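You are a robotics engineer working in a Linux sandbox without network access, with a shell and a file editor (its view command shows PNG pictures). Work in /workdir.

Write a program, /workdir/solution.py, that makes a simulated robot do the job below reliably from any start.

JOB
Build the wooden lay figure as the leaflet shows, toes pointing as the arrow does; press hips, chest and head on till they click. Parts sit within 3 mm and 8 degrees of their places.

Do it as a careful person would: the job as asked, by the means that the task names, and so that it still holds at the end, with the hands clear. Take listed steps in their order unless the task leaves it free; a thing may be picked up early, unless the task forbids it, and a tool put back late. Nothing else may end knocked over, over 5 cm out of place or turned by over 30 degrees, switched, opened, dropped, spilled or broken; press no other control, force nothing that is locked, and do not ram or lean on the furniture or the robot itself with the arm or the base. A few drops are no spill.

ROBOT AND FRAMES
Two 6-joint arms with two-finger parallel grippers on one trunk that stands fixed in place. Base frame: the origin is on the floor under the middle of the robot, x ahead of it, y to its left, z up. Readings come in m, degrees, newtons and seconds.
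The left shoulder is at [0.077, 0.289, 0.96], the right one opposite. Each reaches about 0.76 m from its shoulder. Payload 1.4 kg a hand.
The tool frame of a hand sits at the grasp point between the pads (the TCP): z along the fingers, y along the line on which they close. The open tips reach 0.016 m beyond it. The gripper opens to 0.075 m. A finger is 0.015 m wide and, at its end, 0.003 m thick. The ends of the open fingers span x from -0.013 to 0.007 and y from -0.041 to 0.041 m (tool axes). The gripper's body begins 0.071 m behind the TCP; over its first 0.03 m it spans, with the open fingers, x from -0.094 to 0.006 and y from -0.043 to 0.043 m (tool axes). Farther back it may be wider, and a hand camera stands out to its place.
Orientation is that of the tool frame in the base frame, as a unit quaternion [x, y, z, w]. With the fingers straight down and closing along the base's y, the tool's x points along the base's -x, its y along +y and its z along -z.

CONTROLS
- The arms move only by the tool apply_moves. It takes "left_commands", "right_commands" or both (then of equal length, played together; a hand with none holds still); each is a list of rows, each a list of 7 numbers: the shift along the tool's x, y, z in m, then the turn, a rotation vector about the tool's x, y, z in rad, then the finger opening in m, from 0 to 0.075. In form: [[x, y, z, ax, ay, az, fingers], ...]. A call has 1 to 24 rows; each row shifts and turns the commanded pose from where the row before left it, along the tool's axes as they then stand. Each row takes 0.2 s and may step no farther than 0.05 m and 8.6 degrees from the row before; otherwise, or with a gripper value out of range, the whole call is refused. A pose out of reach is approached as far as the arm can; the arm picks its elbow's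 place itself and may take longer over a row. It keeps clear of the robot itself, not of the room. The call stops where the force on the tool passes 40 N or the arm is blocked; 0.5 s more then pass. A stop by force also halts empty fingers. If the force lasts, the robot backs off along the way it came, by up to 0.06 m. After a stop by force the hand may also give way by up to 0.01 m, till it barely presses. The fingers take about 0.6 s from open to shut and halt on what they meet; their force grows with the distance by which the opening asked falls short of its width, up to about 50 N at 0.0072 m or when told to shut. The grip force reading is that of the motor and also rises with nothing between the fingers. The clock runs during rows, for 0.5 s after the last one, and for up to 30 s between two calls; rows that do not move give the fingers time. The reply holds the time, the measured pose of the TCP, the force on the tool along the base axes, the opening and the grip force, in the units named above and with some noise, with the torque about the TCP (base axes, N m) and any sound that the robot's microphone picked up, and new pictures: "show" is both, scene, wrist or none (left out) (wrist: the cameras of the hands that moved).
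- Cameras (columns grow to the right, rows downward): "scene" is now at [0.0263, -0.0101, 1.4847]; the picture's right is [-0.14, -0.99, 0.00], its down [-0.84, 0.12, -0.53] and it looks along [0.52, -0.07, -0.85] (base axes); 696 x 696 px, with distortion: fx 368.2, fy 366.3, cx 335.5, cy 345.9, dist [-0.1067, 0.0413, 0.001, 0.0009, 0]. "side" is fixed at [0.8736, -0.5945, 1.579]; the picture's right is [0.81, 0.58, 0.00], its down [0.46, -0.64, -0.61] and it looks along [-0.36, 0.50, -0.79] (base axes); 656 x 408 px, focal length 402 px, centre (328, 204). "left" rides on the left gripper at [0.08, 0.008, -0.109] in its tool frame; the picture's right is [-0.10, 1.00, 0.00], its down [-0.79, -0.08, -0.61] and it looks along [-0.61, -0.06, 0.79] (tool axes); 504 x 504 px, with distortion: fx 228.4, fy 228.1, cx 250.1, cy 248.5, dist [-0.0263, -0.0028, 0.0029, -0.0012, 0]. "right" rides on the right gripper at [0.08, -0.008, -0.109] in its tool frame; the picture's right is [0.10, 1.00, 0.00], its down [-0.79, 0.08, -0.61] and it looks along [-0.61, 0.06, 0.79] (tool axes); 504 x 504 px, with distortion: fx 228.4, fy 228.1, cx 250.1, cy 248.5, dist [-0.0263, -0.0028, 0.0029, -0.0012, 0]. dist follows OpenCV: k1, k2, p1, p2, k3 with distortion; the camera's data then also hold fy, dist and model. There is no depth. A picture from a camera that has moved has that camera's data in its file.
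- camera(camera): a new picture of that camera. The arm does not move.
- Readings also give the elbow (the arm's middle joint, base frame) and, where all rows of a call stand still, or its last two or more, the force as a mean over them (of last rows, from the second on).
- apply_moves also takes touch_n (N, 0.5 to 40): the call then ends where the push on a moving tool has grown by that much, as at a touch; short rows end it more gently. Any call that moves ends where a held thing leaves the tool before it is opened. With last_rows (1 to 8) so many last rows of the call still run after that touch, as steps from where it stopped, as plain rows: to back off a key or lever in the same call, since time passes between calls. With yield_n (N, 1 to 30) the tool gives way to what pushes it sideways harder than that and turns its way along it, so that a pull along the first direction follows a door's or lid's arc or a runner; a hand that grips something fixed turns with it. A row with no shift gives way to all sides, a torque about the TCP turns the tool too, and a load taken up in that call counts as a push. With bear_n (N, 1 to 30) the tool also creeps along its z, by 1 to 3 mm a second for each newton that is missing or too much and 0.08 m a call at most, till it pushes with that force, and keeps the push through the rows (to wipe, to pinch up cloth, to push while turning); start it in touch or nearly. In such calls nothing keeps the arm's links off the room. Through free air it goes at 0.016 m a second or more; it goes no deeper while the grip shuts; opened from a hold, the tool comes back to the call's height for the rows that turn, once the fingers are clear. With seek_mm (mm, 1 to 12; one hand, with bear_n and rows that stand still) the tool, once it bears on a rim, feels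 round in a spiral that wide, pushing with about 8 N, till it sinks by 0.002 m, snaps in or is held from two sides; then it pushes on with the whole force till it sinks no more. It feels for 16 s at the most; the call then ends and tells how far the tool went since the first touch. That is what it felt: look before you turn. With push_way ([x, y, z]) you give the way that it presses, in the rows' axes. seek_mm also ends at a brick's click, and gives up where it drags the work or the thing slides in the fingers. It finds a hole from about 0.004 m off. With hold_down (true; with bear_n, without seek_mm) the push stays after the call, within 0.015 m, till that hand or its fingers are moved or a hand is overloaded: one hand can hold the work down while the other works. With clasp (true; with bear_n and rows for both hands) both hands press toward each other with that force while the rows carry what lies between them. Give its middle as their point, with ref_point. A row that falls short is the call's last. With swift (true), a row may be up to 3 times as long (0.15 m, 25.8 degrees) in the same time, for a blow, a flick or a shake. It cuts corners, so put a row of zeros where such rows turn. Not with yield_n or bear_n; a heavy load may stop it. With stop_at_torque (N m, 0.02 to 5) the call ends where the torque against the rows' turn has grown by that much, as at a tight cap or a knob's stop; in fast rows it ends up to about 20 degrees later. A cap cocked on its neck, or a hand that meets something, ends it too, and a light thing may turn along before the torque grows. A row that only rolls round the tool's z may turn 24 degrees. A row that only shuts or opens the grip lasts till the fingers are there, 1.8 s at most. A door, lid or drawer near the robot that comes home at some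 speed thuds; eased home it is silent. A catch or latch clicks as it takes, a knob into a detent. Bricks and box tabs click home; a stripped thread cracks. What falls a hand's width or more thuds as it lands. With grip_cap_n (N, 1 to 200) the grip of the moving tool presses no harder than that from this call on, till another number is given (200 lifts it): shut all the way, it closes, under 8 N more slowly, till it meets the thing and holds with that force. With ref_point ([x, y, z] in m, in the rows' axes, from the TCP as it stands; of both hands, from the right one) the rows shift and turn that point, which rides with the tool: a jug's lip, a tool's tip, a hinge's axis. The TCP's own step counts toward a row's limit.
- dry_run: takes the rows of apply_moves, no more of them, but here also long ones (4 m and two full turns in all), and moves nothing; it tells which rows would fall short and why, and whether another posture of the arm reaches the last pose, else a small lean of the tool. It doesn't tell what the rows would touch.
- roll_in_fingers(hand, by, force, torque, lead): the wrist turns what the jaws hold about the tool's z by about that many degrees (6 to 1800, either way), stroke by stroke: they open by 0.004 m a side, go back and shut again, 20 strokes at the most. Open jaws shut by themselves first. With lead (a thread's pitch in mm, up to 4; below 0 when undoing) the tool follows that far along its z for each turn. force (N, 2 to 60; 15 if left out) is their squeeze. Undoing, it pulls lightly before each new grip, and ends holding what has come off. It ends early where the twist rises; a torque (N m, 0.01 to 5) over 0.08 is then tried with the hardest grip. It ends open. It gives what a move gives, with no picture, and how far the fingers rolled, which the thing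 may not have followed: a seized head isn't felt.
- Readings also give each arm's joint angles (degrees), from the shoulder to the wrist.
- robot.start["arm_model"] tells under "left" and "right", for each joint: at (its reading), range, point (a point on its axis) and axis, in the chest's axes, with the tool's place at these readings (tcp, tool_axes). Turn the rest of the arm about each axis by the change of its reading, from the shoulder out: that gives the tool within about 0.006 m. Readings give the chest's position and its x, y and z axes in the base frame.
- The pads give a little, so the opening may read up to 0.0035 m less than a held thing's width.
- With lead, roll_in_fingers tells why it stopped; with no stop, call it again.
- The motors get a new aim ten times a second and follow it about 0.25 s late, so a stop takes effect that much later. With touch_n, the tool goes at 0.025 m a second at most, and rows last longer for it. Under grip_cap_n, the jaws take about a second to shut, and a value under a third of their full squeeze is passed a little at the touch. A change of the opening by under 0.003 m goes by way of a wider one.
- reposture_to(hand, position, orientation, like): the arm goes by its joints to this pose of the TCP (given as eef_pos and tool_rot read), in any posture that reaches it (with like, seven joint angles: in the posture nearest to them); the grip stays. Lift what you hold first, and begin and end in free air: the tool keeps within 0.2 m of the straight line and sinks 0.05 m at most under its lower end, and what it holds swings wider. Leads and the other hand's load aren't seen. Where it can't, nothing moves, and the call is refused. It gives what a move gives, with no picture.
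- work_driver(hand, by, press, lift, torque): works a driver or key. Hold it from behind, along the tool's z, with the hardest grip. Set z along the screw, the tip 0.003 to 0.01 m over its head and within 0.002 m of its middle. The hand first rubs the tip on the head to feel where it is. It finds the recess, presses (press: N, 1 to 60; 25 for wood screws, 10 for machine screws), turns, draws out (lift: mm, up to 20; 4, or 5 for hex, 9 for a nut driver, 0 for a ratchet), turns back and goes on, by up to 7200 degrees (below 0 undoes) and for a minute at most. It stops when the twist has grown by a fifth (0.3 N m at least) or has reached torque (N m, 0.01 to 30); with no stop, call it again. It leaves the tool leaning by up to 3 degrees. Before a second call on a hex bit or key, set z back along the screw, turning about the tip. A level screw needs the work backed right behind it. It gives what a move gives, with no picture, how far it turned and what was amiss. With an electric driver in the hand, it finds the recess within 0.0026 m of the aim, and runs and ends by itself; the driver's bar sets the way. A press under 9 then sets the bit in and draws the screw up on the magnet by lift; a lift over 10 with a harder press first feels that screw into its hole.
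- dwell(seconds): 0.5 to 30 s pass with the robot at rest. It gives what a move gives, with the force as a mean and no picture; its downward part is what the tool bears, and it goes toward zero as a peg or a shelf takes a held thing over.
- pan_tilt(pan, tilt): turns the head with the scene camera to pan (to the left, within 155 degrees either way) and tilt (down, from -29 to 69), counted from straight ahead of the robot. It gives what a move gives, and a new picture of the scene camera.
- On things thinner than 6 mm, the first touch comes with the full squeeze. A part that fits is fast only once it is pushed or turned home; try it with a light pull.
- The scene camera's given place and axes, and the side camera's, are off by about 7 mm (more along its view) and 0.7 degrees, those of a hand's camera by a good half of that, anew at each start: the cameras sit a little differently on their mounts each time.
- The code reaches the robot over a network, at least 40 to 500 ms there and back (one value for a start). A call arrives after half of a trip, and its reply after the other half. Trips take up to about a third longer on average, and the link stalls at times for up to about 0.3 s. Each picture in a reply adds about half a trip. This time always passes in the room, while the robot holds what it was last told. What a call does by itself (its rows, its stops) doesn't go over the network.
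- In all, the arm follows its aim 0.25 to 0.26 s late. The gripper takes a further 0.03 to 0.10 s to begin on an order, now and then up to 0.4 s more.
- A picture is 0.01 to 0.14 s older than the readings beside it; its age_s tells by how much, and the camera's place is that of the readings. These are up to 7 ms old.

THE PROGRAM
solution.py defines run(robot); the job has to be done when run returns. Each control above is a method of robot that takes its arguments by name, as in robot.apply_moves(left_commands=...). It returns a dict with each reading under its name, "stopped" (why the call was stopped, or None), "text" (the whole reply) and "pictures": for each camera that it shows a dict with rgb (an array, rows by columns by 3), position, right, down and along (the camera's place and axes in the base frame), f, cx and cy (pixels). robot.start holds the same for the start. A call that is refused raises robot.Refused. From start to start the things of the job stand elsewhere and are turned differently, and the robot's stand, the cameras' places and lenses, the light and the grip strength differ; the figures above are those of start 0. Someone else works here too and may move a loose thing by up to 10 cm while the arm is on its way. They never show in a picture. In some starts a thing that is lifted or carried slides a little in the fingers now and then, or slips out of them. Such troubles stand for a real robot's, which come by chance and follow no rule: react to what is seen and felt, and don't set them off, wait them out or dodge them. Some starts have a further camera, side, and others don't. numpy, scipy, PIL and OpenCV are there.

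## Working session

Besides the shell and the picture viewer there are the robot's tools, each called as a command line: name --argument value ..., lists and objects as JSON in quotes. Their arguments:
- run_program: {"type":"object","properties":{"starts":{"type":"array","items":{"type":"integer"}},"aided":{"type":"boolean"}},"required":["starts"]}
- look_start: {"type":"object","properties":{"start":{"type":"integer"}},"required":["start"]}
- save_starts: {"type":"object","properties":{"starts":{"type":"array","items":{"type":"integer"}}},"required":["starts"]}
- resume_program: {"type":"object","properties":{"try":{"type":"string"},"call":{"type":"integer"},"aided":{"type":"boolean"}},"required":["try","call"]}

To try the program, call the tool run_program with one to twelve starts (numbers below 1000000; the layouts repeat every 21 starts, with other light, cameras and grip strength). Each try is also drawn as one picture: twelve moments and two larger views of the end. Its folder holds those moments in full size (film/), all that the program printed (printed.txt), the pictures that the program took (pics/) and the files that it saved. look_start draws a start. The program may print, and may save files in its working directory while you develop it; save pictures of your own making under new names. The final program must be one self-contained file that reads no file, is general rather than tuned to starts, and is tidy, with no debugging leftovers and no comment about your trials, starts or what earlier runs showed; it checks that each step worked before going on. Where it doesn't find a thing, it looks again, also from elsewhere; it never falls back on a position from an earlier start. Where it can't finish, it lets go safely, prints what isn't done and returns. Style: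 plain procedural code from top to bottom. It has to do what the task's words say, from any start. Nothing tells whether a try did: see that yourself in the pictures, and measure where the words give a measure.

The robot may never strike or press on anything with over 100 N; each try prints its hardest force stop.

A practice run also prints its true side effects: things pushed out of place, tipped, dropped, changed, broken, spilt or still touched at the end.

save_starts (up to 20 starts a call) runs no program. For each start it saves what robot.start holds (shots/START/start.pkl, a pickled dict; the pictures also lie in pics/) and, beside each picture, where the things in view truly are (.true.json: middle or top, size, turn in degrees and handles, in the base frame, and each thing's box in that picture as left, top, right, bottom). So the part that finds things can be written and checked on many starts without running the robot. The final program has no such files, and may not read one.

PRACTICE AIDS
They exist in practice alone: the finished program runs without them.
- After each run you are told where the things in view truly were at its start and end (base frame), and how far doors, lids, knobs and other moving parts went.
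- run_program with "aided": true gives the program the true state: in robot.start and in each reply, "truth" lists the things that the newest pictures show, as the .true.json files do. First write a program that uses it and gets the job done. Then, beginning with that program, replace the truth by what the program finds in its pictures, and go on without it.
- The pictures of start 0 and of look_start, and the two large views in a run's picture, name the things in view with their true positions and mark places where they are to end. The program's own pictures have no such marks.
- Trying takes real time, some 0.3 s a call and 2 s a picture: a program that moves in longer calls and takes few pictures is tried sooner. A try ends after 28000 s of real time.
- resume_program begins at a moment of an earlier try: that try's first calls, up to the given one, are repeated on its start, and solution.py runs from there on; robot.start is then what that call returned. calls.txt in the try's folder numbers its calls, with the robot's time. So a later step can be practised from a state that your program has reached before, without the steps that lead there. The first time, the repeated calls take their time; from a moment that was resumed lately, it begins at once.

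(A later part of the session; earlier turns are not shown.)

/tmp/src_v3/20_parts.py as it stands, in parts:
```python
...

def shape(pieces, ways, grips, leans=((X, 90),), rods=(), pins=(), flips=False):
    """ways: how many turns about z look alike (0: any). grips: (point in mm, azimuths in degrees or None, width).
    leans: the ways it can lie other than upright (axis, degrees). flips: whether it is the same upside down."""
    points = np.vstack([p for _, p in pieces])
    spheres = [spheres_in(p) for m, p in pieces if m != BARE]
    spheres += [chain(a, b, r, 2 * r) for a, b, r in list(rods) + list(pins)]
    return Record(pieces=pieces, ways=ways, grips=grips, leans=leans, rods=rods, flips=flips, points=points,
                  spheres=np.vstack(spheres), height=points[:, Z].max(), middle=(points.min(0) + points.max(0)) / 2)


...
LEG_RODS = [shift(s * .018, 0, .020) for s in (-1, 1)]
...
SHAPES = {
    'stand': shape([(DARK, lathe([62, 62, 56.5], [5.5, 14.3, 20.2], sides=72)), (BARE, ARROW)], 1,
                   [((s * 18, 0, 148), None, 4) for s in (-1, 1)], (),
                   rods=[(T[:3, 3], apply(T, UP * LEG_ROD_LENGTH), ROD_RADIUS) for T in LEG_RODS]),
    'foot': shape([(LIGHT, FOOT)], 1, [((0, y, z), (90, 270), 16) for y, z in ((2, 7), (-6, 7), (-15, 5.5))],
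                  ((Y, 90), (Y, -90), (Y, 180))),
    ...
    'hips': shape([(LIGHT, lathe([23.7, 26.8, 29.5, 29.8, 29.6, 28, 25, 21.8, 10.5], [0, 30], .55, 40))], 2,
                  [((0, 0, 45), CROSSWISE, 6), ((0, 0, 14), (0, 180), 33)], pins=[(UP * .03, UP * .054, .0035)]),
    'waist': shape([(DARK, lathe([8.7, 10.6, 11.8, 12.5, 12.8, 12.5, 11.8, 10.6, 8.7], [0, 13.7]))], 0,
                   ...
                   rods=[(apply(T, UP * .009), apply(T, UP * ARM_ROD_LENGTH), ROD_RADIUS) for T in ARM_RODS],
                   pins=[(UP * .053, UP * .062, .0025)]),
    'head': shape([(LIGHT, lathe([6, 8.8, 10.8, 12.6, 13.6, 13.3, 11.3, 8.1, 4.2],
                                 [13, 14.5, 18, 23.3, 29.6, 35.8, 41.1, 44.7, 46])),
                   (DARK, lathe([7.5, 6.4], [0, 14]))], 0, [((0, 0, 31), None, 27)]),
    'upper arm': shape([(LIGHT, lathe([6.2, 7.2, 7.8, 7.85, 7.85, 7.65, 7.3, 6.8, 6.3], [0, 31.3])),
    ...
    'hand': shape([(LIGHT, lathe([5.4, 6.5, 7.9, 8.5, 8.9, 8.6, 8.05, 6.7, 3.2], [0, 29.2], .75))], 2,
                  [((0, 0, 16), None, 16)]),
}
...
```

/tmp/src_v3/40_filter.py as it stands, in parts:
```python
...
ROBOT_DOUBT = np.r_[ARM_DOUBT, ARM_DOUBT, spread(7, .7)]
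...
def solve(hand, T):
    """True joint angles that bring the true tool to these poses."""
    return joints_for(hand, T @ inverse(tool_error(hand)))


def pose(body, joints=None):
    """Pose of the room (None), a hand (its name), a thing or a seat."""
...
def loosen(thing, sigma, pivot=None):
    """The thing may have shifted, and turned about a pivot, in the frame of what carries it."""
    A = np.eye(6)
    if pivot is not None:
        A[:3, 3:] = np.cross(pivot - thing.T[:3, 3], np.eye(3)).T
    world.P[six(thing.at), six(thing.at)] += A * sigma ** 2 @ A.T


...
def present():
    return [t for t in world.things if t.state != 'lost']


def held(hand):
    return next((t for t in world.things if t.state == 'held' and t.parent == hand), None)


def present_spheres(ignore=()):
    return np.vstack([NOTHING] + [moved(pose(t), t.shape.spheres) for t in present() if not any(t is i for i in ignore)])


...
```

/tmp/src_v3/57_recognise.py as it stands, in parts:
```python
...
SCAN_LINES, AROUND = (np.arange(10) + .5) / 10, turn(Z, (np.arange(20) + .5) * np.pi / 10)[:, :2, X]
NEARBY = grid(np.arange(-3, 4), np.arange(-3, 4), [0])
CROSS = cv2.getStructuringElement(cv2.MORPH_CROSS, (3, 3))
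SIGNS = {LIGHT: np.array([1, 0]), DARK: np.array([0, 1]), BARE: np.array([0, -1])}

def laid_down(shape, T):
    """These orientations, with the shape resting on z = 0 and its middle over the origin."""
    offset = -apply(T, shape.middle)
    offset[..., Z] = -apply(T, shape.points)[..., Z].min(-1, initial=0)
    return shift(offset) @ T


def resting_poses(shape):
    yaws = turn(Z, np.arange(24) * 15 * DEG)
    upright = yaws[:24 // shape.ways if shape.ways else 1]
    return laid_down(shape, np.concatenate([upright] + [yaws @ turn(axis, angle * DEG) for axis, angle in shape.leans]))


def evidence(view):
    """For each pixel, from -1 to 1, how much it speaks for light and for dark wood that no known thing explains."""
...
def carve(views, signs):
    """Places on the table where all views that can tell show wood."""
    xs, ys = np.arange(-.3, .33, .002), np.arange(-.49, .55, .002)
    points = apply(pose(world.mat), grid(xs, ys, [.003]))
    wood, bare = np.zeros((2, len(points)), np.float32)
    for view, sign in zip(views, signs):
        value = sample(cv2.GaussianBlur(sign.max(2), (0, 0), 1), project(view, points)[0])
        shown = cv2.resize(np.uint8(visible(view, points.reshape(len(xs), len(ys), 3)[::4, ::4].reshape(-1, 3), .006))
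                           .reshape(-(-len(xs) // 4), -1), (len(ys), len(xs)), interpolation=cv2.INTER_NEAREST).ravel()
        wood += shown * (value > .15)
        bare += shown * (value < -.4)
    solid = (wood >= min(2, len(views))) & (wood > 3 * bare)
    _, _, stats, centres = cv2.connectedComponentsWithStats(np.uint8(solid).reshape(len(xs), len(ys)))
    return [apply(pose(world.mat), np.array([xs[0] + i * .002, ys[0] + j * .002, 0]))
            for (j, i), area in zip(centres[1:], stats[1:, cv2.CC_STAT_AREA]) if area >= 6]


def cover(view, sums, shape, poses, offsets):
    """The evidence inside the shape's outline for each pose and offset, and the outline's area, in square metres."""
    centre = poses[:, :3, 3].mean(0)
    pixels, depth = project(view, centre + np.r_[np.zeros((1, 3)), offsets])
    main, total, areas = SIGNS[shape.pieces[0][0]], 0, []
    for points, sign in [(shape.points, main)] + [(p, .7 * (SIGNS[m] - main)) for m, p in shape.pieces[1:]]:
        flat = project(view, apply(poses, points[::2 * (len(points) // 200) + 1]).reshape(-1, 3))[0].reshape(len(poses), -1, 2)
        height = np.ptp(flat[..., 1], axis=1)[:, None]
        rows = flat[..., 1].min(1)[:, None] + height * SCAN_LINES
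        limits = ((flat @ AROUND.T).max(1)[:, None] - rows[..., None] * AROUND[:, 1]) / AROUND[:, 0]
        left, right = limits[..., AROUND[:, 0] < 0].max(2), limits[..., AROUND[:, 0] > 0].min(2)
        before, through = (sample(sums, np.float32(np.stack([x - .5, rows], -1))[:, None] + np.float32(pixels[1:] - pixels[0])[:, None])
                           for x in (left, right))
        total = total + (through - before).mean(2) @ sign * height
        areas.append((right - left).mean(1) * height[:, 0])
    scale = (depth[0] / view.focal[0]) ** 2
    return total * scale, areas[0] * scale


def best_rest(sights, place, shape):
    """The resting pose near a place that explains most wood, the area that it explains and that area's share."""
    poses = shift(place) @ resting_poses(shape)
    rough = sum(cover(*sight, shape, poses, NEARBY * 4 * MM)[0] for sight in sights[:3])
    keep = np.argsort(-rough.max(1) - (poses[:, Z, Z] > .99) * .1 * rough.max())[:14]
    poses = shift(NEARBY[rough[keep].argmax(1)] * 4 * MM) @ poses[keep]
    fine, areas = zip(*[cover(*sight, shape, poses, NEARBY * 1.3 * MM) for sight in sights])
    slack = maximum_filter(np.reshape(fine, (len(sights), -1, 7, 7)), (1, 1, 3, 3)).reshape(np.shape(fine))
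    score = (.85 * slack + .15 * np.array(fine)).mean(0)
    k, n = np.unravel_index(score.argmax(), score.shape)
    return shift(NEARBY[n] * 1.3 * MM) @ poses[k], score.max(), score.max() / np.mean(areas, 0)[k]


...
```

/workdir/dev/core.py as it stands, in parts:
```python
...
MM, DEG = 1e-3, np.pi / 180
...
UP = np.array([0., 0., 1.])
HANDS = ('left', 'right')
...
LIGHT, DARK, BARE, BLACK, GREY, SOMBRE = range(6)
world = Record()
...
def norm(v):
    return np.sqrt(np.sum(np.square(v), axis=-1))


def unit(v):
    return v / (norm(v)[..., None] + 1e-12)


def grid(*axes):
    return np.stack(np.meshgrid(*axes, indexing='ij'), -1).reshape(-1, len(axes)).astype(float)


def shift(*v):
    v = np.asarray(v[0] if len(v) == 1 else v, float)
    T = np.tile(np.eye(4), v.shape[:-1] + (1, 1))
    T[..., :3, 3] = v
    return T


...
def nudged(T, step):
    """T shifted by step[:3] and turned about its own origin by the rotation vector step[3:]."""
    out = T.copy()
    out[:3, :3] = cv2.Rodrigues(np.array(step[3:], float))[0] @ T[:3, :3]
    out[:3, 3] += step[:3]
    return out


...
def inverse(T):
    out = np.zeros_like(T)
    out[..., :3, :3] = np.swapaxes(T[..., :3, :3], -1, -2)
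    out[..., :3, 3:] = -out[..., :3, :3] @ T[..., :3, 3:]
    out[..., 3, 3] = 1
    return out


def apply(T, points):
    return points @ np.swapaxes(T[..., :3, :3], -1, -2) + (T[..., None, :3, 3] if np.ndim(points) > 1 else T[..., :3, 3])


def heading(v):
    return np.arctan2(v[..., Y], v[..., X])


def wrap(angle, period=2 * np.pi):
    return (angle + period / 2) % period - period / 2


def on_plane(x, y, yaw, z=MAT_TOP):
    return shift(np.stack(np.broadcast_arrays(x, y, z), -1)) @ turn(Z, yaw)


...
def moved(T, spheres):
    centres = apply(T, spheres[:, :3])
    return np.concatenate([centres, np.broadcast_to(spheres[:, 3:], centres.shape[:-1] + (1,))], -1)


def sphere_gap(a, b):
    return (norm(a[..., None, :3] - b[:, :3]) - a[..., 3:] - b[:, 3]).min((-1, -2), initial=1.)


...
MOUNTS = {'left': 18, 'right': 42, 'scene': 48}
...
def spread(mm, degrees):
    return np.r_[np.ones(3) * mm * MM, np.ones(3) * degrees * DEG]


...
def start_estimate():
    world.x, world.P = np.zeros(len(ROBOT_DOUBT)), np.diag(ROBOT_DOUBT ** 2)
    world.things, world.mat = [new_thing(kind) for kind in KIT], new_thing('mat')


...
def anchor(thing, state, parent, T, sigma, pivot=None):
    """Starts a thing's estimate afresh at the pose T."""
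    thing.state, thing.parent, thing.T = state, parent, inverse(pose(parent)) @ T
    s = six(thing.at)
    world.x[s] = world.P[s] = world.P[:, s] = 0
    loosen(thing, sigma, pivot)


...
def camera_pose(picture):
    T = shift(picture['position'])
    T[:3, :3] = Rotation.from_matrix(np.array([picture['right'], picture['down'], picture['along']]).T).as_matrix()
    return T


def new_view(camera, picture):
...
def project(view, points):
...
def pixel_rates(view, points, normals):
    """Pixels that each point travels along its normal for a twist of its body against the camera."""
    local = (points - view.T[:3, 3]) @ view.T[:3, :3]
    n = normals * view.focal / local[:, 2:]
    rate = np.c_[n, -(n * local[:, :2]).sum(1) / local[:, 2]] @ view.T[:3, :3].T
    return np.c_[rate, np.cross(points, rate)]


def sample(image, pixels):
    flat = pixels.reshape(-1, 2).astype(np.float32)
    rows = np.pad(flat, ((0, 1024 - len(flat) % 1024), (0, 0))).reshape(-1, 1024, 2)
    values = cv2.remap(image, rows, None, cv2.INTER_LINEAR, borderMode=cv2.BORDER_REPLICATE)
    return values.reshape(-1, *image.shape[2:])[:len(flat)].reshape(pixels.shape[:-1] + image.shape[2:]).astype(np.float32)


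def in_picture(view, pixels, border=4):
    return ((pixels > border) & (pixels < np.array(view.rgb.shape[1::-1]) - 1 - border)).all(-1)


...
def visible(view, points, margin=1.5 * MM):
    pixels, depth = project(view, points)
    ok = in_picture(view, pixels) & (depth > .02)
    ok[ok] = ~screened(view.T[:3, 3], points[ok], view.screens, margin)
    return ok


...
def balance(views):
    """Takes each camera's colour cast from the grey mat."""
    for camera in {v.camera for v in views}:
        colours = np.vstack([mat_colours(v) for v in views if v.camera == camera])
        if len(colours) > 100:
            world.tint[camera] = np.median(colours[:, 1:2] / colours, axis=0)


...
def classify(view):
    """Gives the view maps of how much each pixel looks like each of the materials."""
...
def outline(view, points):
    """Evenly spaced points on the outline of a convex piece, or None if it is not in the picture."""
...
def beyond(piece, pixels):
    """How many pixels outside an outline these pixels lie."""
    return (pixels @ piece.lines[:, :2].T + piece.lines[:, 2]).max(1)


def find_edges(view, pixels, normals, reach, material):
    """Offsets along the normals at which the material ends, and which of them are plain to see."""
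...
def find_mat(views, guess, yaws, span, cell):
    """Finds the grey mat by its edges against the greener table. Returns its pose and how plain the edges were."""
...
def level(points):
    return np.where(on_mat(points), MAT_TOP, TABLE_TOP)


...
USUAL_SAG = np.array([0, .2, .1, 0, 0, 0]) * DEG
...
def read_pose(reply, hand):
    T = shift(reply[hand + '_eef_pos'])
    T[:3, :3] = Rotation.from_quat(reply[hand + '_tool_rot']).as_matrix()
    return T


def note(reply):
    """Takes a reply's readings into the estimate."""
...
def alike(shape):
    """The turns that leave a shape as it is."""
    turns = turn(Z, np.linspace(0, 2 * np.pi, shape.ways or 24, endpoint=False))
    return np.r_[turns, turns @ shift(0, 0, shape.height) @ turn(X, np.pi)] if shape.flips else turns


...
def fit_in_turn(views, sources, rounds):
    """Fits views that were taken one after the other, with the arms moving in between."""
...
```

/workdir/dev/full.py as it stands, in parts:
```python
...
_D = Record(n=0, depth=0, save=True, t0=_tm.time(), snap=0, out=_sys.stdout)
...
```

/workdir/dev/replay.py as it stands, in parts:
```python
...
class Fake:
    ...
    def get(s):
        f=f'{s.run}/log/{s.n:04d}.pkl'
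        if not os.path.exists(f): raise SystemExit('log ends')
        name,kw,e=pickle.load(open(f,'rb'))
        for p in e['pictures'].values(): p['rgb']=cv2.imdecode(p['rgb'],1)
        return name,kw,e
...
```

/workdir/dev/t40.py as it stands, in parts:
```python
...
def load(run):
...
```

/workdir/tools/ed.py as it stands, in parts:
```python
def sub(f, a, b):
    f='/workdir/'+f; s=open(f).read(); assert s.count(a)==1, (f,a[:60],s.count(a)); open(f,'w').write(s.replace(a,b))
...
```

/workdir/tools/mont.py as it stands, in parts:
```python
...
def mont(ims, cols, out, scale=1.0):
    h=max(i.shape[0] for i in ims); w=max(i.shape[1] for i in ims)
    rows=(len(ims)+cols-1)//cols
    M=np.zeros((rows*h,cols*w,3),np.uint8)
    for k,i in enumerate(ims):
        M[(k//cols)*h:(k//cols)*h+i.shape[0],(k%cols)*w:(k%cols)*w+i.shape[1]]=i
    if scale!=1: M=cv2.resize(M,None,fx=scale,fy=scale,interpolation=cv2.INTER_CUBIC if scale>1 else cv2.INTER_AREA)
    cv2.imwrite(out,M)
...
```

View /workdir/start0/pics/000_scene.png

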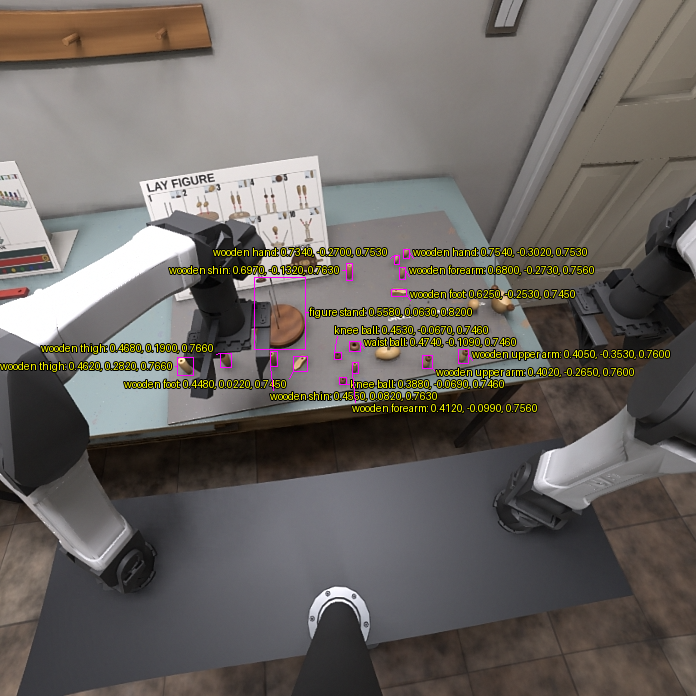

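```bash
cd /workdir; cat > /tmp/l.py <<'E'
import glob,pickle,sys
for run in sorted(glob.glob('runs/0*')):
    fs=sorted(glob.glob(run+'/log/0*.pkl'))[:45]
    L=[]
    for f in fs:
        try: n,k,e=pickle.load(open(f,'rb'))
        except Exception as ex: continue
        if e.get('pictures'): L.append(f[-8:-4].lstrip('0')+''.join(c[0] for c in e['pictures']))
    tr=pickle.load(open(fs[0],'rb'))[2].get('truth') if fs else None
    print(run[5:],len(tr) if tr else None,' '.join(L))
E
python /tmp/l.py; ls shots/3 shots/3/pics; python - <<'E'
import json
d=json.load(open('/workdir/shots/1/pics/'+sorted(__import__('os').listdir('/workdir/shots/1/pics'))[-1])) 
print(json.dumps(d)[:1500])
E
cat runs/011_start1/printed.txt | head -50
```

```text
002_start0 None 
003_start0 None 
004_start0 None 
004_start13 None 
004_start4 None 
005_start0 None 
006_start0 None 
007_start0 16 srl
007_start5 16 srl
008_start0 None srl 3s 4s 6r 8r 10r 12r 14r 17l 19l 21l 23l 25l 28l 30l 34l
008_start5 None srl 3s 4s 6r 8r 10r 12r 14r 17l 19l 21l 23l 25l 28l 30l 34l
009_start15 16 srl 3s 4s 6r 8r 10r 12r 14r 17l 19l 21l 23l 25l 28l 30l 34l 36l 42l 44l
009_start4 16 srl 3s 4s 6r 8r 10r 12r 14r 17l 19l 21l 23l 25l 28l 30l 34l 36l 42l
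009_start5 16 srl 3s 4s 6r 8r 10r 12r 14r 17l 19l 21l 23l 25l 28l 30l
010_start15 16 srl 3s 4s 6r 8r 10r 12r 14r 17l 19l 21l 23l 25l 28l 30l 34l 36l 42l 44l
010_start4 16 srl 3s 4s 6r 8r 10r 12r 14r 17l 19l 21l 23l 25l 28l 30l 34l 36l 42l
010_start5 16 srl 3s 4s 6r 8r 10r 12r 14r 17l 19l 21l 23l 25l 28l 30l
011_start1 16 srl 3s 4s 6r 8r 10r 12r 14r 17l 19l 21l 23l 25l 28r 30r 32r 34r 36r 38r 40r 42r 44r
011_start10 16 srl 3s 4s 6r 8r 10r 12r 14r 17l 19l 21l 23l 25l 28r 30r 32r 34r 36r 38r 40r 42r 44r
011_start12 16 srl 3s 4s 6r 8r 10r 12r 14r 17l 19l 21l 23l 25l 28r 30r 32r 34r 36r 38r 40r 42r 44r
011_start14 16 srl 3s 4s 6r 8r 10r 12r 14r 17l 19l 21l 23l 25l 28r 30r 32r 34r 36r 38r 40r 42r 44r
011_start16 16 srl 3s 4s 6r 8r 10r 12r 14r 17l 19l 21l 23l 25l 28r 30r 32r 34r 36r 38r 40r 42r 44r
011_start2 16 srl 3s 4s 6r 8r 10r 12r 14r 17l 19l 21l 23l 25l 28r 30r 32r 34r 36r 38r 40r 42r 44r
011_start3 16 srl 3s 4s 6r 8r 10r 12r 14r 17l 19l 21l 23l 25l 28r 30r 32r 34r 36r 38r 40r 42r 44r
011_start6 16 srl 3s 4s 6r 8r 10r 12r 14r 17l 19l 21l 23l 25l 28r 30r 32r 34r 36r 38r 40r 42r 44r
011_start7 16 srl 3s 4s 6r 8r 10r 12r 14r 17l 19l 21l 23l 25l 28r 30r 32r 34r 36r 38r 40r 42r 44r
011_start8 16 srl 3s 4s 6r 8r 10r 12r 14r 17l 19l 21l 23l
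012_start0 16 srl 3s 4s 6r 8r 10r 12r 14r 17l 19l 21l 23l 25l 28l 30l 35l 37l 43l
012_start15 16 srl 3s 4s 6r 8r 10r 12r 14r 17l 19l 21l 23l 25l 28l 30l 36l 38l 44l
012_start4 16 srl 3s 4s 6r 8r 10r 12r 14r 17l 19l 21l 23l 25l 28l 30l 35l 37l 43l
012_start5 16 srl 3s 4s 6r 8r 10r 12r 14r 17l 19l 21l 23l 25l 28l 30l 35l
012_start9 16 srl 3s 4s 6r 8r 10r 12r 14r 17l 19l 21l 23l 25l 28r 30r 36r 38r 44r
013_start0 16 srl 3s 4s 6r 8r 10r 12r 14r 17l 19l 21l 23l 25l 28l 30l 38l 40l
013_start15 16 srl 3s 4s 6r 8r 10r 12r 14r 17l 19l 21l 23l 25l 28l 30l 37l 39l
013_start4 16 srl 3s 4s 6r 8r 10r 12r 14r 17l 19l 21l 23l 25l 28l 30l 36l 38l 44l
013_start9 16 srl 3s 4s 6r 8r 10r 12r 14r 17l 19l 21l 23l 25l 28r 30r 36r
014_start0 16 l 329rl 332rl 334rl 339rl 342r 344r 352r 355rl 359rl 361rl 366rl 368rl
015_start0 None rl 371rl 373rl 382rl
016_start0 None rl 372rl 374r 385r 386rl 405rl 407r
017_start0 None rl 372rl 375rl 381rl 391rl
018_start0 None rl 372rl 377rl 380rl 383rl 386rl 389rl 392rl 395rl 398rl
019_start0 None rl 372rl 376r 380r 387r 389r 391r 398r 401rl 406rl 408rl 412rl
020_start0 None r 401l 403l 405l 407l 409l 413rl 418rl 420rl 422rl 424rl 426rl 428rl 430rl
021_start0 None r 401rl 405rl 407rl 409rl 411rl 413rl 415rl 417rl 419rl 421rl 423rl 427rl
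022_start0 None r 401rl 407rl 416rl 424rl 428r 433r
023_start0 16 srl
023_start4 16 srl
024_start0 None r 450l 452l 457l 460rl 462rl 465rl 467rl 471rl 475rl 478r 480r 484r 488r
025_start0 None rl 585r 588r 593r 598r 601rl 604rl 607rl 610rl 614rl 617rl 622rl
shots/3:
pics
start.pkl

shots/3/pics:
000_left.json
000_left.png
000_left.true.json
000_right.json
000_right.png
000_right.true.json
000_scene.json
000_scene.png
000_scene.true.json
000_side.json
000_side.png
000_side.true.json
{"time_s": 0.0, "things": [{"name": "figure stand", "centre": [0.575, -0.018, 0.82], "size": [0.124, 0.124, 0.163], "yaw": -118.0, "tilt": 0, "foot_top_z": [0.739, 0.902], "box": [301, 231, 354, 285]}, {"name": "waist ball", "centre": [0.43, -0.415, 0.746], "size": [0.027, 0.027, 0.014], "yaw": -123.0, "tilt": 0, "foot_top_z": [0.739, 0.753], "box": [145, 221, 156, 232]}, {"name": "wooden foot", "centre": [0.364, 0.337, 0.745], "size": [0.018, 0.042, 0.013], "yaw": 2.0, "tilt": 0, "foot_top_z": [0.739, 0.752], "box": [450, 139, 468, 148]}, {"name": "wooden shin", "centre": [0.574, 0.261, 0.763], "size": [0.017, 0.017, 0.049], "yaw": -66.0, "tilt": 0, "foot_top_z": [0.739, 0.788], "box": [442, 233, 452, 240]}, {"name": "knee ball", "centre": [0.566, 0.458, 0.738], "size": [0.018, 0.018, 0.014], "yaw": -22.0, "tilt": 102, "foot_top_z": [0.725, 0.751], "box": [522, 215, 530, 222]}, {"name": "wooden thigh", "centre": [0.566, 0.326, 0.766], "size": [0.022, 0.022, 0.054], "yaw": -45.0, "tilt": 0, "foot_top_z": [0.739, 0.793], "box": [468, 223, 481, 232]}, {"name": "wooden upper arm", "centre": [0.548, 0.119, 0.76], "size": [0.016, 0.016, 0.042], "yaw": -164.0, "tilt": 0, "foot_top_z": [0.739, 0.781], "box": [380, 232, 388, 239]}, {"name": "wooden forearm", "centre": [0.549, -0.16, 0.756], "size": [0.014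, 0.014, 0.035], "yaw": -51.0, "tilt": 0, "foot_top_z": [0.739, 0.774]}, {"name": "wooden hand", "centre": [0.357, -0.266, 0.753], "size": [0.018, 0.013, 0.029], "yaw": -50.0, "tilt"
[   0      0s cpu   1] survey
[  26     52s cpu  15] stand@[0.573, -0.028, 0.739] lean0 hips@[0.462, -0.258, 0.739] lean0 waist@[0.424, -0.426, 0.742] lean42 chest@[0.606, -0.412, 0.739] lean0 head@[0.684, -0.272, 0.739] lean0 foot LOST shin@[0.577, 0.251, 0.739] lean0 knee@[0.446, 0.044, 0.739] lean0 thigh@[0.57, 0.316, 0.739] lean0 upper arm@[0.717, -0.338, 0.739] lean0 forearm@[0.545, -0.169, 0.739] lean0 hand@[0.662, -0.496, 0.73] lean0 foot LOST shin@[0.383, 0.274, 0.739] lean0 knee@[0.574, 0.448, 0.73] lean0 thigh@[0.611, 0.166, 0.739] lean0 upper arm@[0.549, 0.11, 0.739] lean0 forearm@[0.347, -0.118, 0.739] lean0 hand@[0.482, 0.156, 0.741] lean82
[  26     52s cpu  15] left [-1.11 -0.04  0.51 -1.78  0.45  0.8 ] [ 1.08  0.27 -2.63]
[  26     52s cpu  15] right [-0.38 -0.    0.29  0.9   1.6  -3.08] [ 1.44  0.45 -1.03]
[  71    163s cpu  17] end; real 181 MB 210
```

```bash
cd /workdir; cat > dev/sv.py <<'E'
import sys; sys.path.insert(0,'/workdir/dev'); sys.path.insert(0,'/workdir/tools')
from replay import *; from mont import mont
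import json
KIND={'figure stand':'stand','waist ball':'waist','wooden foot':'foot','wooden shin':'shin','knee ball':'knee','wooden thigh':'thigh','wooden upper arm':'upper arm','wooden forearm':'forearm','wooden hand':'hand','hip block':'hips'}
RUNS=['011_start%d'%s for s in (1,2,3,6,7,10,12,14,16)]+['013_start%d'%s for s in (0,15,4,9)]+['012_start5']
def begin(run):
    full._D.save=False
    F=Fake('/workdir/runs/'+run); st=F.start
    world.robot, world.joints, world.opening, world.random = F, {}, {}, np.random.default_rng(0)
    world.sag, world.sounds = {h: USUAL_SAG for h in HANDS}, []
    start_estimate(); note(st)
    world.tint = {camera: np.ones(3) for camera in MOUNTS}
    world.mount = {h: inverse(read_pose(st, h)) @ camera_pose(st['pictures'][h]) for h in HANDS}
    return st
def getview(run,n):
    name,kw,e=Fake('/workdir/runs/'+run,n).get(); note(e); cam=[c for c in e['pictures']][0]; return classify(new_view(cam,e['pictures'][cam]))
def survey_views(run):
    st=begin(run); scene=getview(run,4)
    T,_=find_mat([scene], on_plane(.6, 0, 0), np.arange(-70, 71, 3) * DEG, .35, .01)
    anchor(world.mat, 'fixed', None, T, spread([15, 15, 0], [0, 0, 2]))
    views=[scene]+[getview(run,n) for n in (6,8,10,12,14,17,19,21,23,25)]
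    return st,views
if __name__=='__main__':
    st,views=survey_views(sys.argv[1])
    ims=[]
    for v in views:
        im=np.uint8(255*(v.rgb[...,::-1]/255.)**.7); im=im[::-1,::-1] if v.camera!='scene' else im[96:600,96:600]; ims.append(im.copy())
    mont(ims,4,'/workdir/view/a.png')
E
python dev/sv.py 011_start1
```

```text
(no output)
```

View /workdir/view/a.png

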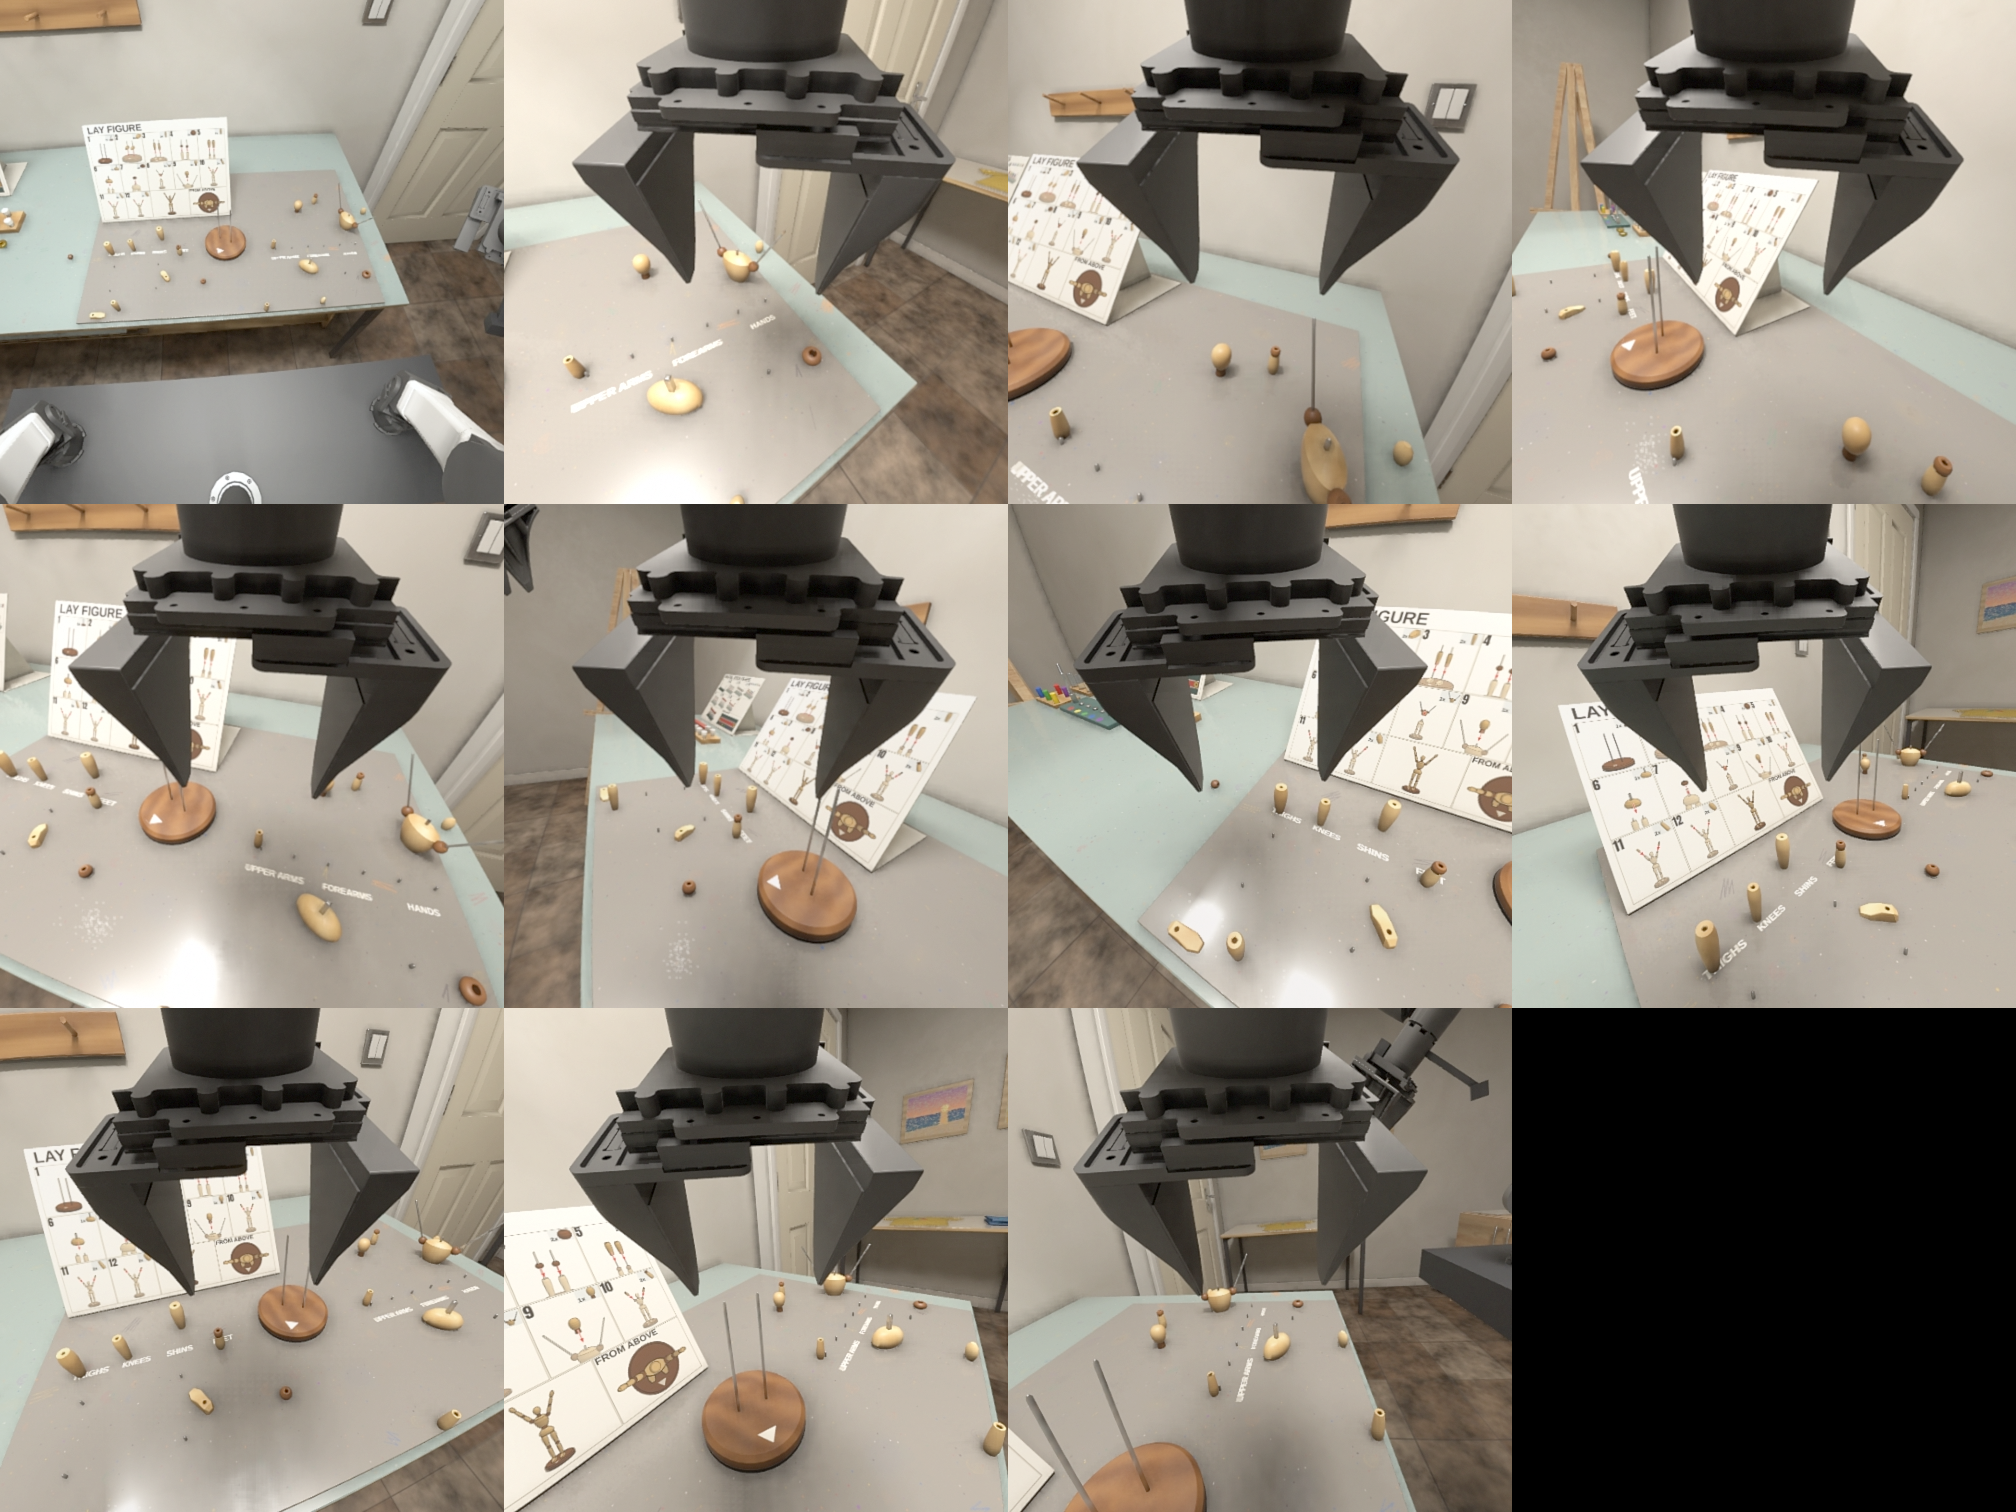

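```bash
cd /workdir; cp -r src /tmp/src_v4; cat tools/ed.py; python - <<'E'
import sys; sys.path.insert(0,'/workdir/tools')
from ed import *
f='/workdir/src/57_recognise.py'
s=open(f).read()
i=s.index('def best_rest(')
s=s[:i]+'''def guesses(sights, place, kinds):
    """The kinds and resting poses near a place that explain most wood; no two of them are alike."""
    options, chosen = [], []
    for kind in kinds:
        poses = shift(place) @ resting_poses(SHAPES[kind])
        scores = np.mean([cover(*sight, SHAPES[kind], poses, NEARBY) for sight in sights[:3]], axis=0)
        options += [(score.max() * (1 + .3 * upright(T)), kind, shift(NEARBY[score.argmax()]) @ T) for T, score in zip(poses, scores)]
    for score, kind, T in sorted(options, key=lambda option: -option[0]):
        if score > 0 and len(chosen) < 12 and not any(k == kind and turned_alike(SHAPES[k], T, S) for k, S in chosen):
            chosen.append((kind, T))
    return chosen


def sights_of(place, views, sums):
    """The sharpest views that show a place, each with its sums of evidence along the rows."""
    probes = place + grid([-.008, .008], [-.008, .008], [.005, .035])
    sights = [(v, s) for v, s in zip(views, sums) if visible(v, probes).all()]
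    sights.sort(key=lambda sight: -sharpness(sight[0], place))
    return [sight for sight in sights[:4] if sharpness(sight[0], place) > .5 * sharpness(sights[0][0], place)]


def rest_doubt(shape, T, mm, degrees):
    lying = not upright(T)
    return spread([mm, mm, .3 + lying], [.2 + 6 * lying, .2 + 6 * lying, degrees * (lying or shape.ways > 0)])


def set_loose(thing, T, mm, degrees):
    """Anchors a thing as resting on the table, its place known to so many millimetres and degrees."""
    anchor(thing, 'loose', None, T, rest_doubt(thing.shape, T, mm, degrees), apply(T, thing.shape.middle))


def surface_misfit(view, shape, T, slip):
    """How badly the shades of wood, and the dark mouth of a bore, agree with a shape at this pose."""
    centres = project(view, apply(T, np.array([points.mean(0) for _, points in shape.pieces])))[0] + slip
    light, dark = (sample(view.material[m], centres[:, None] + AROUND).mean(1) + 1 for m in (LIGHT, DARK))
    wrong = np.mean([np.clip((light[i] / dark[i]) ** (1 if m == DARK else -1) - 1, 0, 1) for i, (m, _) in enumerate(shape.pieces)
                     if m != BARE])
    facing = unit(view.T[:3, 3] - T[:3, 3]) @ T[:3, Z]
    if not shape.bored or abs(facing) < .35:
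        return .15 * wrong + .05
    spots = [np.c_[AROUND * radius, np.full(len(AROUND), shape.height * (facing > 0))] for radius in (MM, 4 * MM)]
    hole, rim = (np.log(sample(view.rgb, project(view, apply(T, s))[0] + slip)[:, 0] + 3) for s in spots)
    return .15 * wrong + .15 * np.clip(1 - (np.median(rim) - hole.min()) / .4, 0, 1)


def polish(views, shape, T):
    """Fits a resting shape to views that may each be a little off. Returns how badly it fits, and its pose."""
    middle = apply(T, shape.middle)
    scales = np.array([sharpness(view, middle) for view in views])
    sigma = np.r_[rest_doubt(shape, T, 5, 15), np.repeat(scales * 1.5 * MM, 2)] + 1e-6
    x, start = np.zeros(len(sigma)), shift(middle)
    for reach in np.array([5, 3.5, 2.5, 2]) * MM:
        now, rows = nudged(start, x[:6]) @ inverse(start) @ T, []
        for i, view in enumerate(views):
            pieces = [(m, outline(view, apply(now, points))) for m, points in shape.pieces]
            for material, piece in [(m, piece) for m, piece in pieces if piece]:
                keep = in_picture(view, piece.pixels)
                for other in [p for m, p in pieces if p and p is not piece and BARE not in (m, material)]:
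                    keep &= beyond(other, piece.pixels) > 1
                normals, A = piece.normals[keep], np.zeros((keep.sum(), len(x)))
                offsets, plain = find_edges(view, piece.pixels[keep] + x[6 + 2 * i:8 + 2 * i], normals, max(2, reach * scales[i]), material)
                A[:, :6], A[:, 6 + 2 * i:8 + 2 * i] = pixel_rates(view, piece.points[keep], normals), normals
                A[:, 3:6] -= np.cross(middle, A[:, :3])
                rows.append(np.c_[A, offsets, plain, np.full(len(A), max(2, reach * scales[i]))])
        A, (offsets, plain, reaches) = np.vstack(rows)[:, :-3], np.vstack(rows)[:, -3:].T
        weighted = A.T * plain / (1 + (3 * offsets / reaches) ** 2) / (.4 * reaches) ** 2
        step = np.linalg.solve(weighted @ A + np.diag(sigma ** -2), weighted @ offsets - x / sigma ** 2)
        x += step
    T = nudged(start, x[:6]) @ inverse(start) @ T
    edges = np.where(plain, np.minimum(np.square((offsets - A @ step) / 1.5), 1), 1).mean()
    surface = np.mean([surface_misfit(view, shape, T, slip) for view, slip in zip(views, x[6:].reshape(-1, 2))])
    return edges + surface + .02 * np.square(x / sigma)[2:].mean() + .05 * (not upright(T)), T


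def recognise(views):
    """Finds the lost things in the views, the best fitting first. Returns the places and things that leave doubt."""
    signs = [evidence(v) for v in views]
    sums = [np.cumsum(s, axis=1) for s in signs]
    options, places = [], carve(views, signs)
    for i, place in enumerate(places):
        sights = sights_of(place, views, sums)
        for kind, T in guesses(sights, place, sorted({t.kind for t in lost()})) if sights else ():
            options.append((*polish([view for view, _ in sights], SHAPES[kind], T), kind, i))
    options.sort(key=lambda option: option[0])
    world.options = options
    for misfit, T, kind, i in options:
        thing = next((t for t in lost() if t.kind == kind), None)
        if thing and misfit < .75 and sphere_gap(moved(T, thing.shape.spheres), present_spheres()) > -.005:
            set_loose(thing, T, 2.5, 7)
            thing.misfit, thing.place = misfit, i
    return places
'''
s=s.replace("NEARBY = grid(np.arange(-3, 4), np.arange(-3, 4), [0])","NEARBY = grid(np.arange(-4, 5), np.arange(-4, 5), [0]) * 3 * MM")
s=s.replace('''def laid_down(''','''def upright(T):
    return T[Z, Z] > .99


def sharpness(view, place):
    """Pixels per metre."""
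    return view.focal[0] / project(view, place[None])[1][0]


def turned_alike(shape, A, B):
    """Whether two poses of a shape differ by less than 40 degrees, its symmetries aside."""
    return np.einsum('ij,nij->n', A[:3, :3], (B @ alike(shape))[:, :3, :3]).max() > 1 + 2 * np.cos(40 * DEG)


def laid_down(''')
s=s.replace('''    """The evidence inside the shape's outline for each pose and offset, and the outline's area, in square metres."""''','''    """The evidence inside the shape's outline for each pose and offset, in square metres."""''')
s=s.replace("    main, total, areas = SIGNS[shape.pieces[0][0]], 0, []","    main, total = SIGNS[shape.pieces[0][0]], 0")
s=s.replace('''        areas.append((right - left).mean(1) * height[:, 0])
    scale = (depth[0] / view.focal[0]) ** 2
    return total * scale, areas[0] * scale''','''    return total * (depth[0] / view.focal[0]) ** 2''')
s=s.replace('''    return [apply(pose(world.mat), np.array([xs[0] + i * .002, ys[0] + j * .002, 0]))
            for (j, i), area in zip(centres[1:], stats[1:, cv2.CC_STAT_AREA]) if area >= 6]''','''    places = [apply(pose(world.mat), np.array([xs[0] + i * .002, ys[0] + j * .002, 0]))
              for (j, i), area in zip(centres[1:], stats[1:, cv2.CC_STAT_AREA]) if area >= 6]
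    return [np.r_[place[:2], level(place)] for place in places]''')
s=s.replace("    upright = yaws[:24 // shape.ways if shape.ways else 1]\n    return laid_down(shape, np.concatenate([upright] +","    standing = yaws[:24 // shape.ways if shape.ways else 1]\n    return laid_down(shape, np.concatenate([standing] +")
open(f,'w').write(s)
sub('/workdir/src/40_filter.py','''def held(hand):''','''def lost():
    return [t for t in world.things if t.state == 'lost']


def held(hand):''')
sub('/workdir/src/20_parts.py',"rods=(), pins=(), flips=False):","rods=(), pins=(), flips=False, bored=True):")
sub('/workdir/src/20_parts.py',"rods=rods, flips=flips, points=points,","rods=rods, flips=flips, bored=bored, points=points,")
E
python - <<'E'
import re
f='/workdir/src/20_parts.py'; s=open(f).read()
s=s.replace("for T in LEG_RODS]),\n    'foot'","for T in LEG_RODS], bored=False),\n    'foot'")
s=s.replace("pins=[(UP * .03, UP * .054, .0035)]),","pins=[(UP * .03, UP * .054, .0035)], bored=False),")
s=s.replace("pins=[(UP * .053, UP * .062, .0025)]),","pins=[(UP * .053, UP * .062, .0025)], bored=False),")
s=s.replace("0, [((0, 0, 31), None, 27)]),","0, [((0, 0, 31), None, 27)], bored=False),")
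s=s.replace("[((0, 0, 16), None, 16)]),","[((0, 0, 16), None, 16)], bored=False),")
s=s.replace("flips: whether it is the same upside down.\"\"\"","flips: whether it is the same upside down.\n    bored: whether its bore goes right through.\"\"\"")
open(f,'w').write(s)
E
cat > dev/r1.py <<'E'
import sys,time; sys.path.insert(0,'/workdir/dev')
from sv import *
def calib(run):
    st,views=survey_views(run); balance(views); views=[classify(v) for v in views]
    keep=world.things; world.things=keep[:1]; recognise(views[:1]); world.things=keep
    loosen(world.things[0], spread([8, 8, 0], 0))
    sources = fingertips, mat_edges, features
    fit_in_turn(views, sources, 8)
    for k in range(2):
        for thing in world.things: thing.state = 'lost'
        places=recognise(views)
        if k==1: break
        world.P[:len(ROBOT_DOUBT), :len(ROBOT_DOUBT)] += np.diag((ROBOT_DOUBT / 3) ** 2)
        loosen(world.mat, spread([5, 5, 0], [0, 0, .5]))
        for thing in present(): loosen(thing, spread([3, 3, 0], 0))
        fit_in_turn(views, sources, 5)
    return st,views,places
lean=lambda T: np.degrees(np.arccos(np.clip(T[2,2],-1,1)))
def report(st,verbose=False):
    TT=[(KIND[t['name']],np.array(t['centre']),t) for t in st['truth']]
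    M=[(t,apply(pose(t),t.shape.middle)) for t in present()]
    bad=[]; 
    off=np.median([min([(m-c) for _,m in M],key=lambda d:norm(d[:2]))[:2] for k,c,_ in TT],axis=0)
    for k,c,tr in TT:
        t,m=min(M,key=lambda tm:norm(tm[1][:2]-c[:2]-off)); d=norm(m[:2]-c[:2]-off); T=pose(t)
        yaw=wrap(heading(T[:2,0])-tr['yaw']*DEG,2*np.pi/t.shape.ways)/DEG if t.shape.ways and upright(T) else 0
        if d>.02 or t.kind!=k or abs(lean(T)-tr['tilt'])>25 and not(t.shape.flips and abs(180-lean(T)-tr['tilt'])<25) or abs(yaw)>20: bad.append(f"{k}(tilt {tr['tilt']})@{c[:2]}->"+(f"{t.kind} lean {lean(T):.0f} yaw {yaw:.0f} misfit {t.misfit:.2f}" if d<.02 else 'none'))
    print('  BAD',bad,'LOST',[t.kind for t in lost()])
    out=[]
    for t in present():
        T=pose(t); alt=[o for o in world.options if o[3]==t.place and not(o[2]==t.kind and turned_alike(t.shape,T,o[1]))]
        out.append(f"{t.kind}{'' if upright(T) else '~%d'%lean(T)} {t.misfit*100:.0f}"+(f"/{alt[0][0]*100:.0f}{alt[0][2][:4]}{'' if upright(alt[0][1]) else '~'}" if alt and alt[0][0]<t.misfit+.15 else ''))
    print('  ',', '.join(out))
if __name__=='__main__':
    for run in sys.argv[1:] or RUNS:
        t0=time.time(); st,views,places=calib(run); print(run,len(places),'places',round(time.time()-t0),'s'); report(st)
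        pickle.dump(({k:v for k,v in vars(world).items() if k not in('robot','reply')},views,st['truth']),open(f'/tmp/sv_{run}.pkl','wb'))
E
python tools/build.py; export OMP_NUM_THREADS=1 OPENBLAS_NUM_THREADS=1; python dev/r1.py 011_start1 011_start2 > /tmp/o1 2>&1 & python dev/r1.py 011_start10 011_start12; wait; cat /tmp/o1
```

```text
def sub(f, a, b):
    f='/workdir/'+f; s=open(f).read(); assert s.count(a)==1, (f,a[:60],s.count(a)); open(f,'w').write(s.replace(a,b))
def between(f, a, b, new):
    """replaces from the start of a up to the start of b (None: the end)"""
    f='/workdir/'+f; s=open(f).read(); assert s.count(a)==1,(f,a,s.count(a)); i=s.index(a); j=s.index(b,i+1) if b else len(s); open(f,'w').write(s[:i]+new+s[j:])
Traceback (most recent call last):
  File "/workdir/dev/r1.py", line 2, in <module>
    from sv import *
  File "/workdir/dev/sv.py", line 2, in <module>
    from replay import *; from mont import mont
    ^^^^^^^^^^^^^^^^^^^^
  File "/workdir/dev/replay.py", line 3, in <module>
    import full; from full import *
    ^^^^^^^^^^^
  File "/workdir/dev/full.py", line 182, in <module>
    'stand': shape([(DARK, lathe([62, 62, 56.5], [5.5, 14.3, 20.2], sides=72)), (BARE, ARROW)], 1,
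             ~~~~~^^^^^^^^^^^^^^^^^^^^^^^^^^^^^^^^^^^^^^^^^^^^^^^^^^^^^^^^^^^^^^^^^^^^^^^^^^^^^^^^
TypeError: shape() got an unexpected keyword argument 'bored'Traceback (most recent call last):
  File "<stdin>", line 125, in <module>
  File "/workdir/tools/ed.py", line 2, in sub
    f='/workdir/'+f; s=open(f).read(); assert s.count(a)==1, (f,a[:60],s.count(a)); open(f,'w').write(s.replace(a,b))
                       ~~~~^^^
FileNotFoundError: [Errno 2] No such file or directory: '/workdir//workdir/src/40_filter.py'
Traceback (most recent call last):
  File "/workdir/dev/r1.py", line 2, in <module>
    from sv import *
  File "/workdir/dev/sv.py", line 2, in <module>
    from replay import *; from mont import mont
    ^^^^^^^^^^^^^^^^^^^^
  File "/workdir/dev/replay.py", line 3, in <module>
    import full; from full import *
    ^^^^^^^^^^^
  File "/workdir/dev/full.py", line 182, in <module>
    'stand': shape([(DARK, lathe([62, 62, 56.5], [5.5, 14.3, 20.2], sides=72)), (BARE, ARROW)], 1,
             ~~~~~^^^^^^^^^^^^^^^^^^^^^^^^^^^^^^^^^^^^^^^^^^^^^^^^^^^^^^^^^^^^^^^^^^^^^^^^^^^^^^^^
TypeError: shape() got an unexpected keyword argument 'bored'
```

```bash
cd /workdir; python - <<'E'
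import sys; sys.path.insert(0,'/workdir/tools')
from ed import *
sub('src/40_filter.py','''def held(hand):''','''def lost():
    return [t for t in world.things if t.state == 'lost']


def held(hand):''')
sub('src/20_parts.py',"rods=(), pins=(), flips=False):","rods=(), pins=(), flips=False, bored=True):")
sub('src/20_parts.py',"rods=rods, flips=flips, points=points,","rods=rods, flips=flips, bored=bored, points=points,")
E
python tools/build.py; export OMP_NUM_THREADS=1 OPENBLAS_NUM_THREADS=1; python dev/r1.py 011_start1 011_start2 > /tmp/o1 2>&1 & python dev/r1.py 011_start10 011_start12; wait; cat /tmp/o1
```

```text
011_start10 22 places 26 s
  BAD [] LOST []
   stand 34/48stan, hips 18/31hips~, waist~40 34, chest 18, head 16, foot 30, shin 4, knee 3/17knee~, thigh 6, upper arm 6, forearm 14, hand 15, foot 31, shin 6, knee 9/13knee~, thigh 14, upper arm 16, forearm 26/36hand, hand 29/42hand~
011_start12 19 places 23 s
  BAD [] LOST []
   stand 30, hips 23, waist 8, chest 13, head 22, foot 26/39foot~, shin 11, knee 2/13knee~, thigh 14, upper arm 4, forearm~99 22/26fore~, hand 9, foot 32, shin 16, knee 11/18knee~, thigh 19, upper arm 12/19hand, forearm 37/46hand, hand 17/26hand
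011_start1 20 places 24 s
  BAD ['knee(tilt 102)@[0.57 0.46]->knee lean 0 yaw 0 misfit 0.45', 'hand(tilt 0)@[ 0.36 -0.27]->hand lean 0 yaw 53 misfit 0.16'] LOST []
   stand 41/48stan, hips 23, waist 27, chest 11, head 20, foot 26, shin 6, knee 7/15knee~, thigh 12, upper arm 2, forearm 5, hand 8, foot 42/43foot~, shin 16, knee 45/45knee~, thigh 16, upper arm 5, forearm 16, hand 16/17hand
011_start2 20 places 25 s
  BAD ['foot(tilt 95)@[0.56 0.4 ]->foot lean 0 yaw 48 misfit 0.42'] LOST []
   stand 33/44stan, hips 13, waist 7, chest 10, head 38, foot 10, shin 5, knee 4/15knee~, thigh 14, upper arm 6, forearm 4, hand 7, foot 42/40fore~, shin 11, knee 16/17knee~, thigh 16, upper arm 12/27hand, forearm 7, hand 9
```

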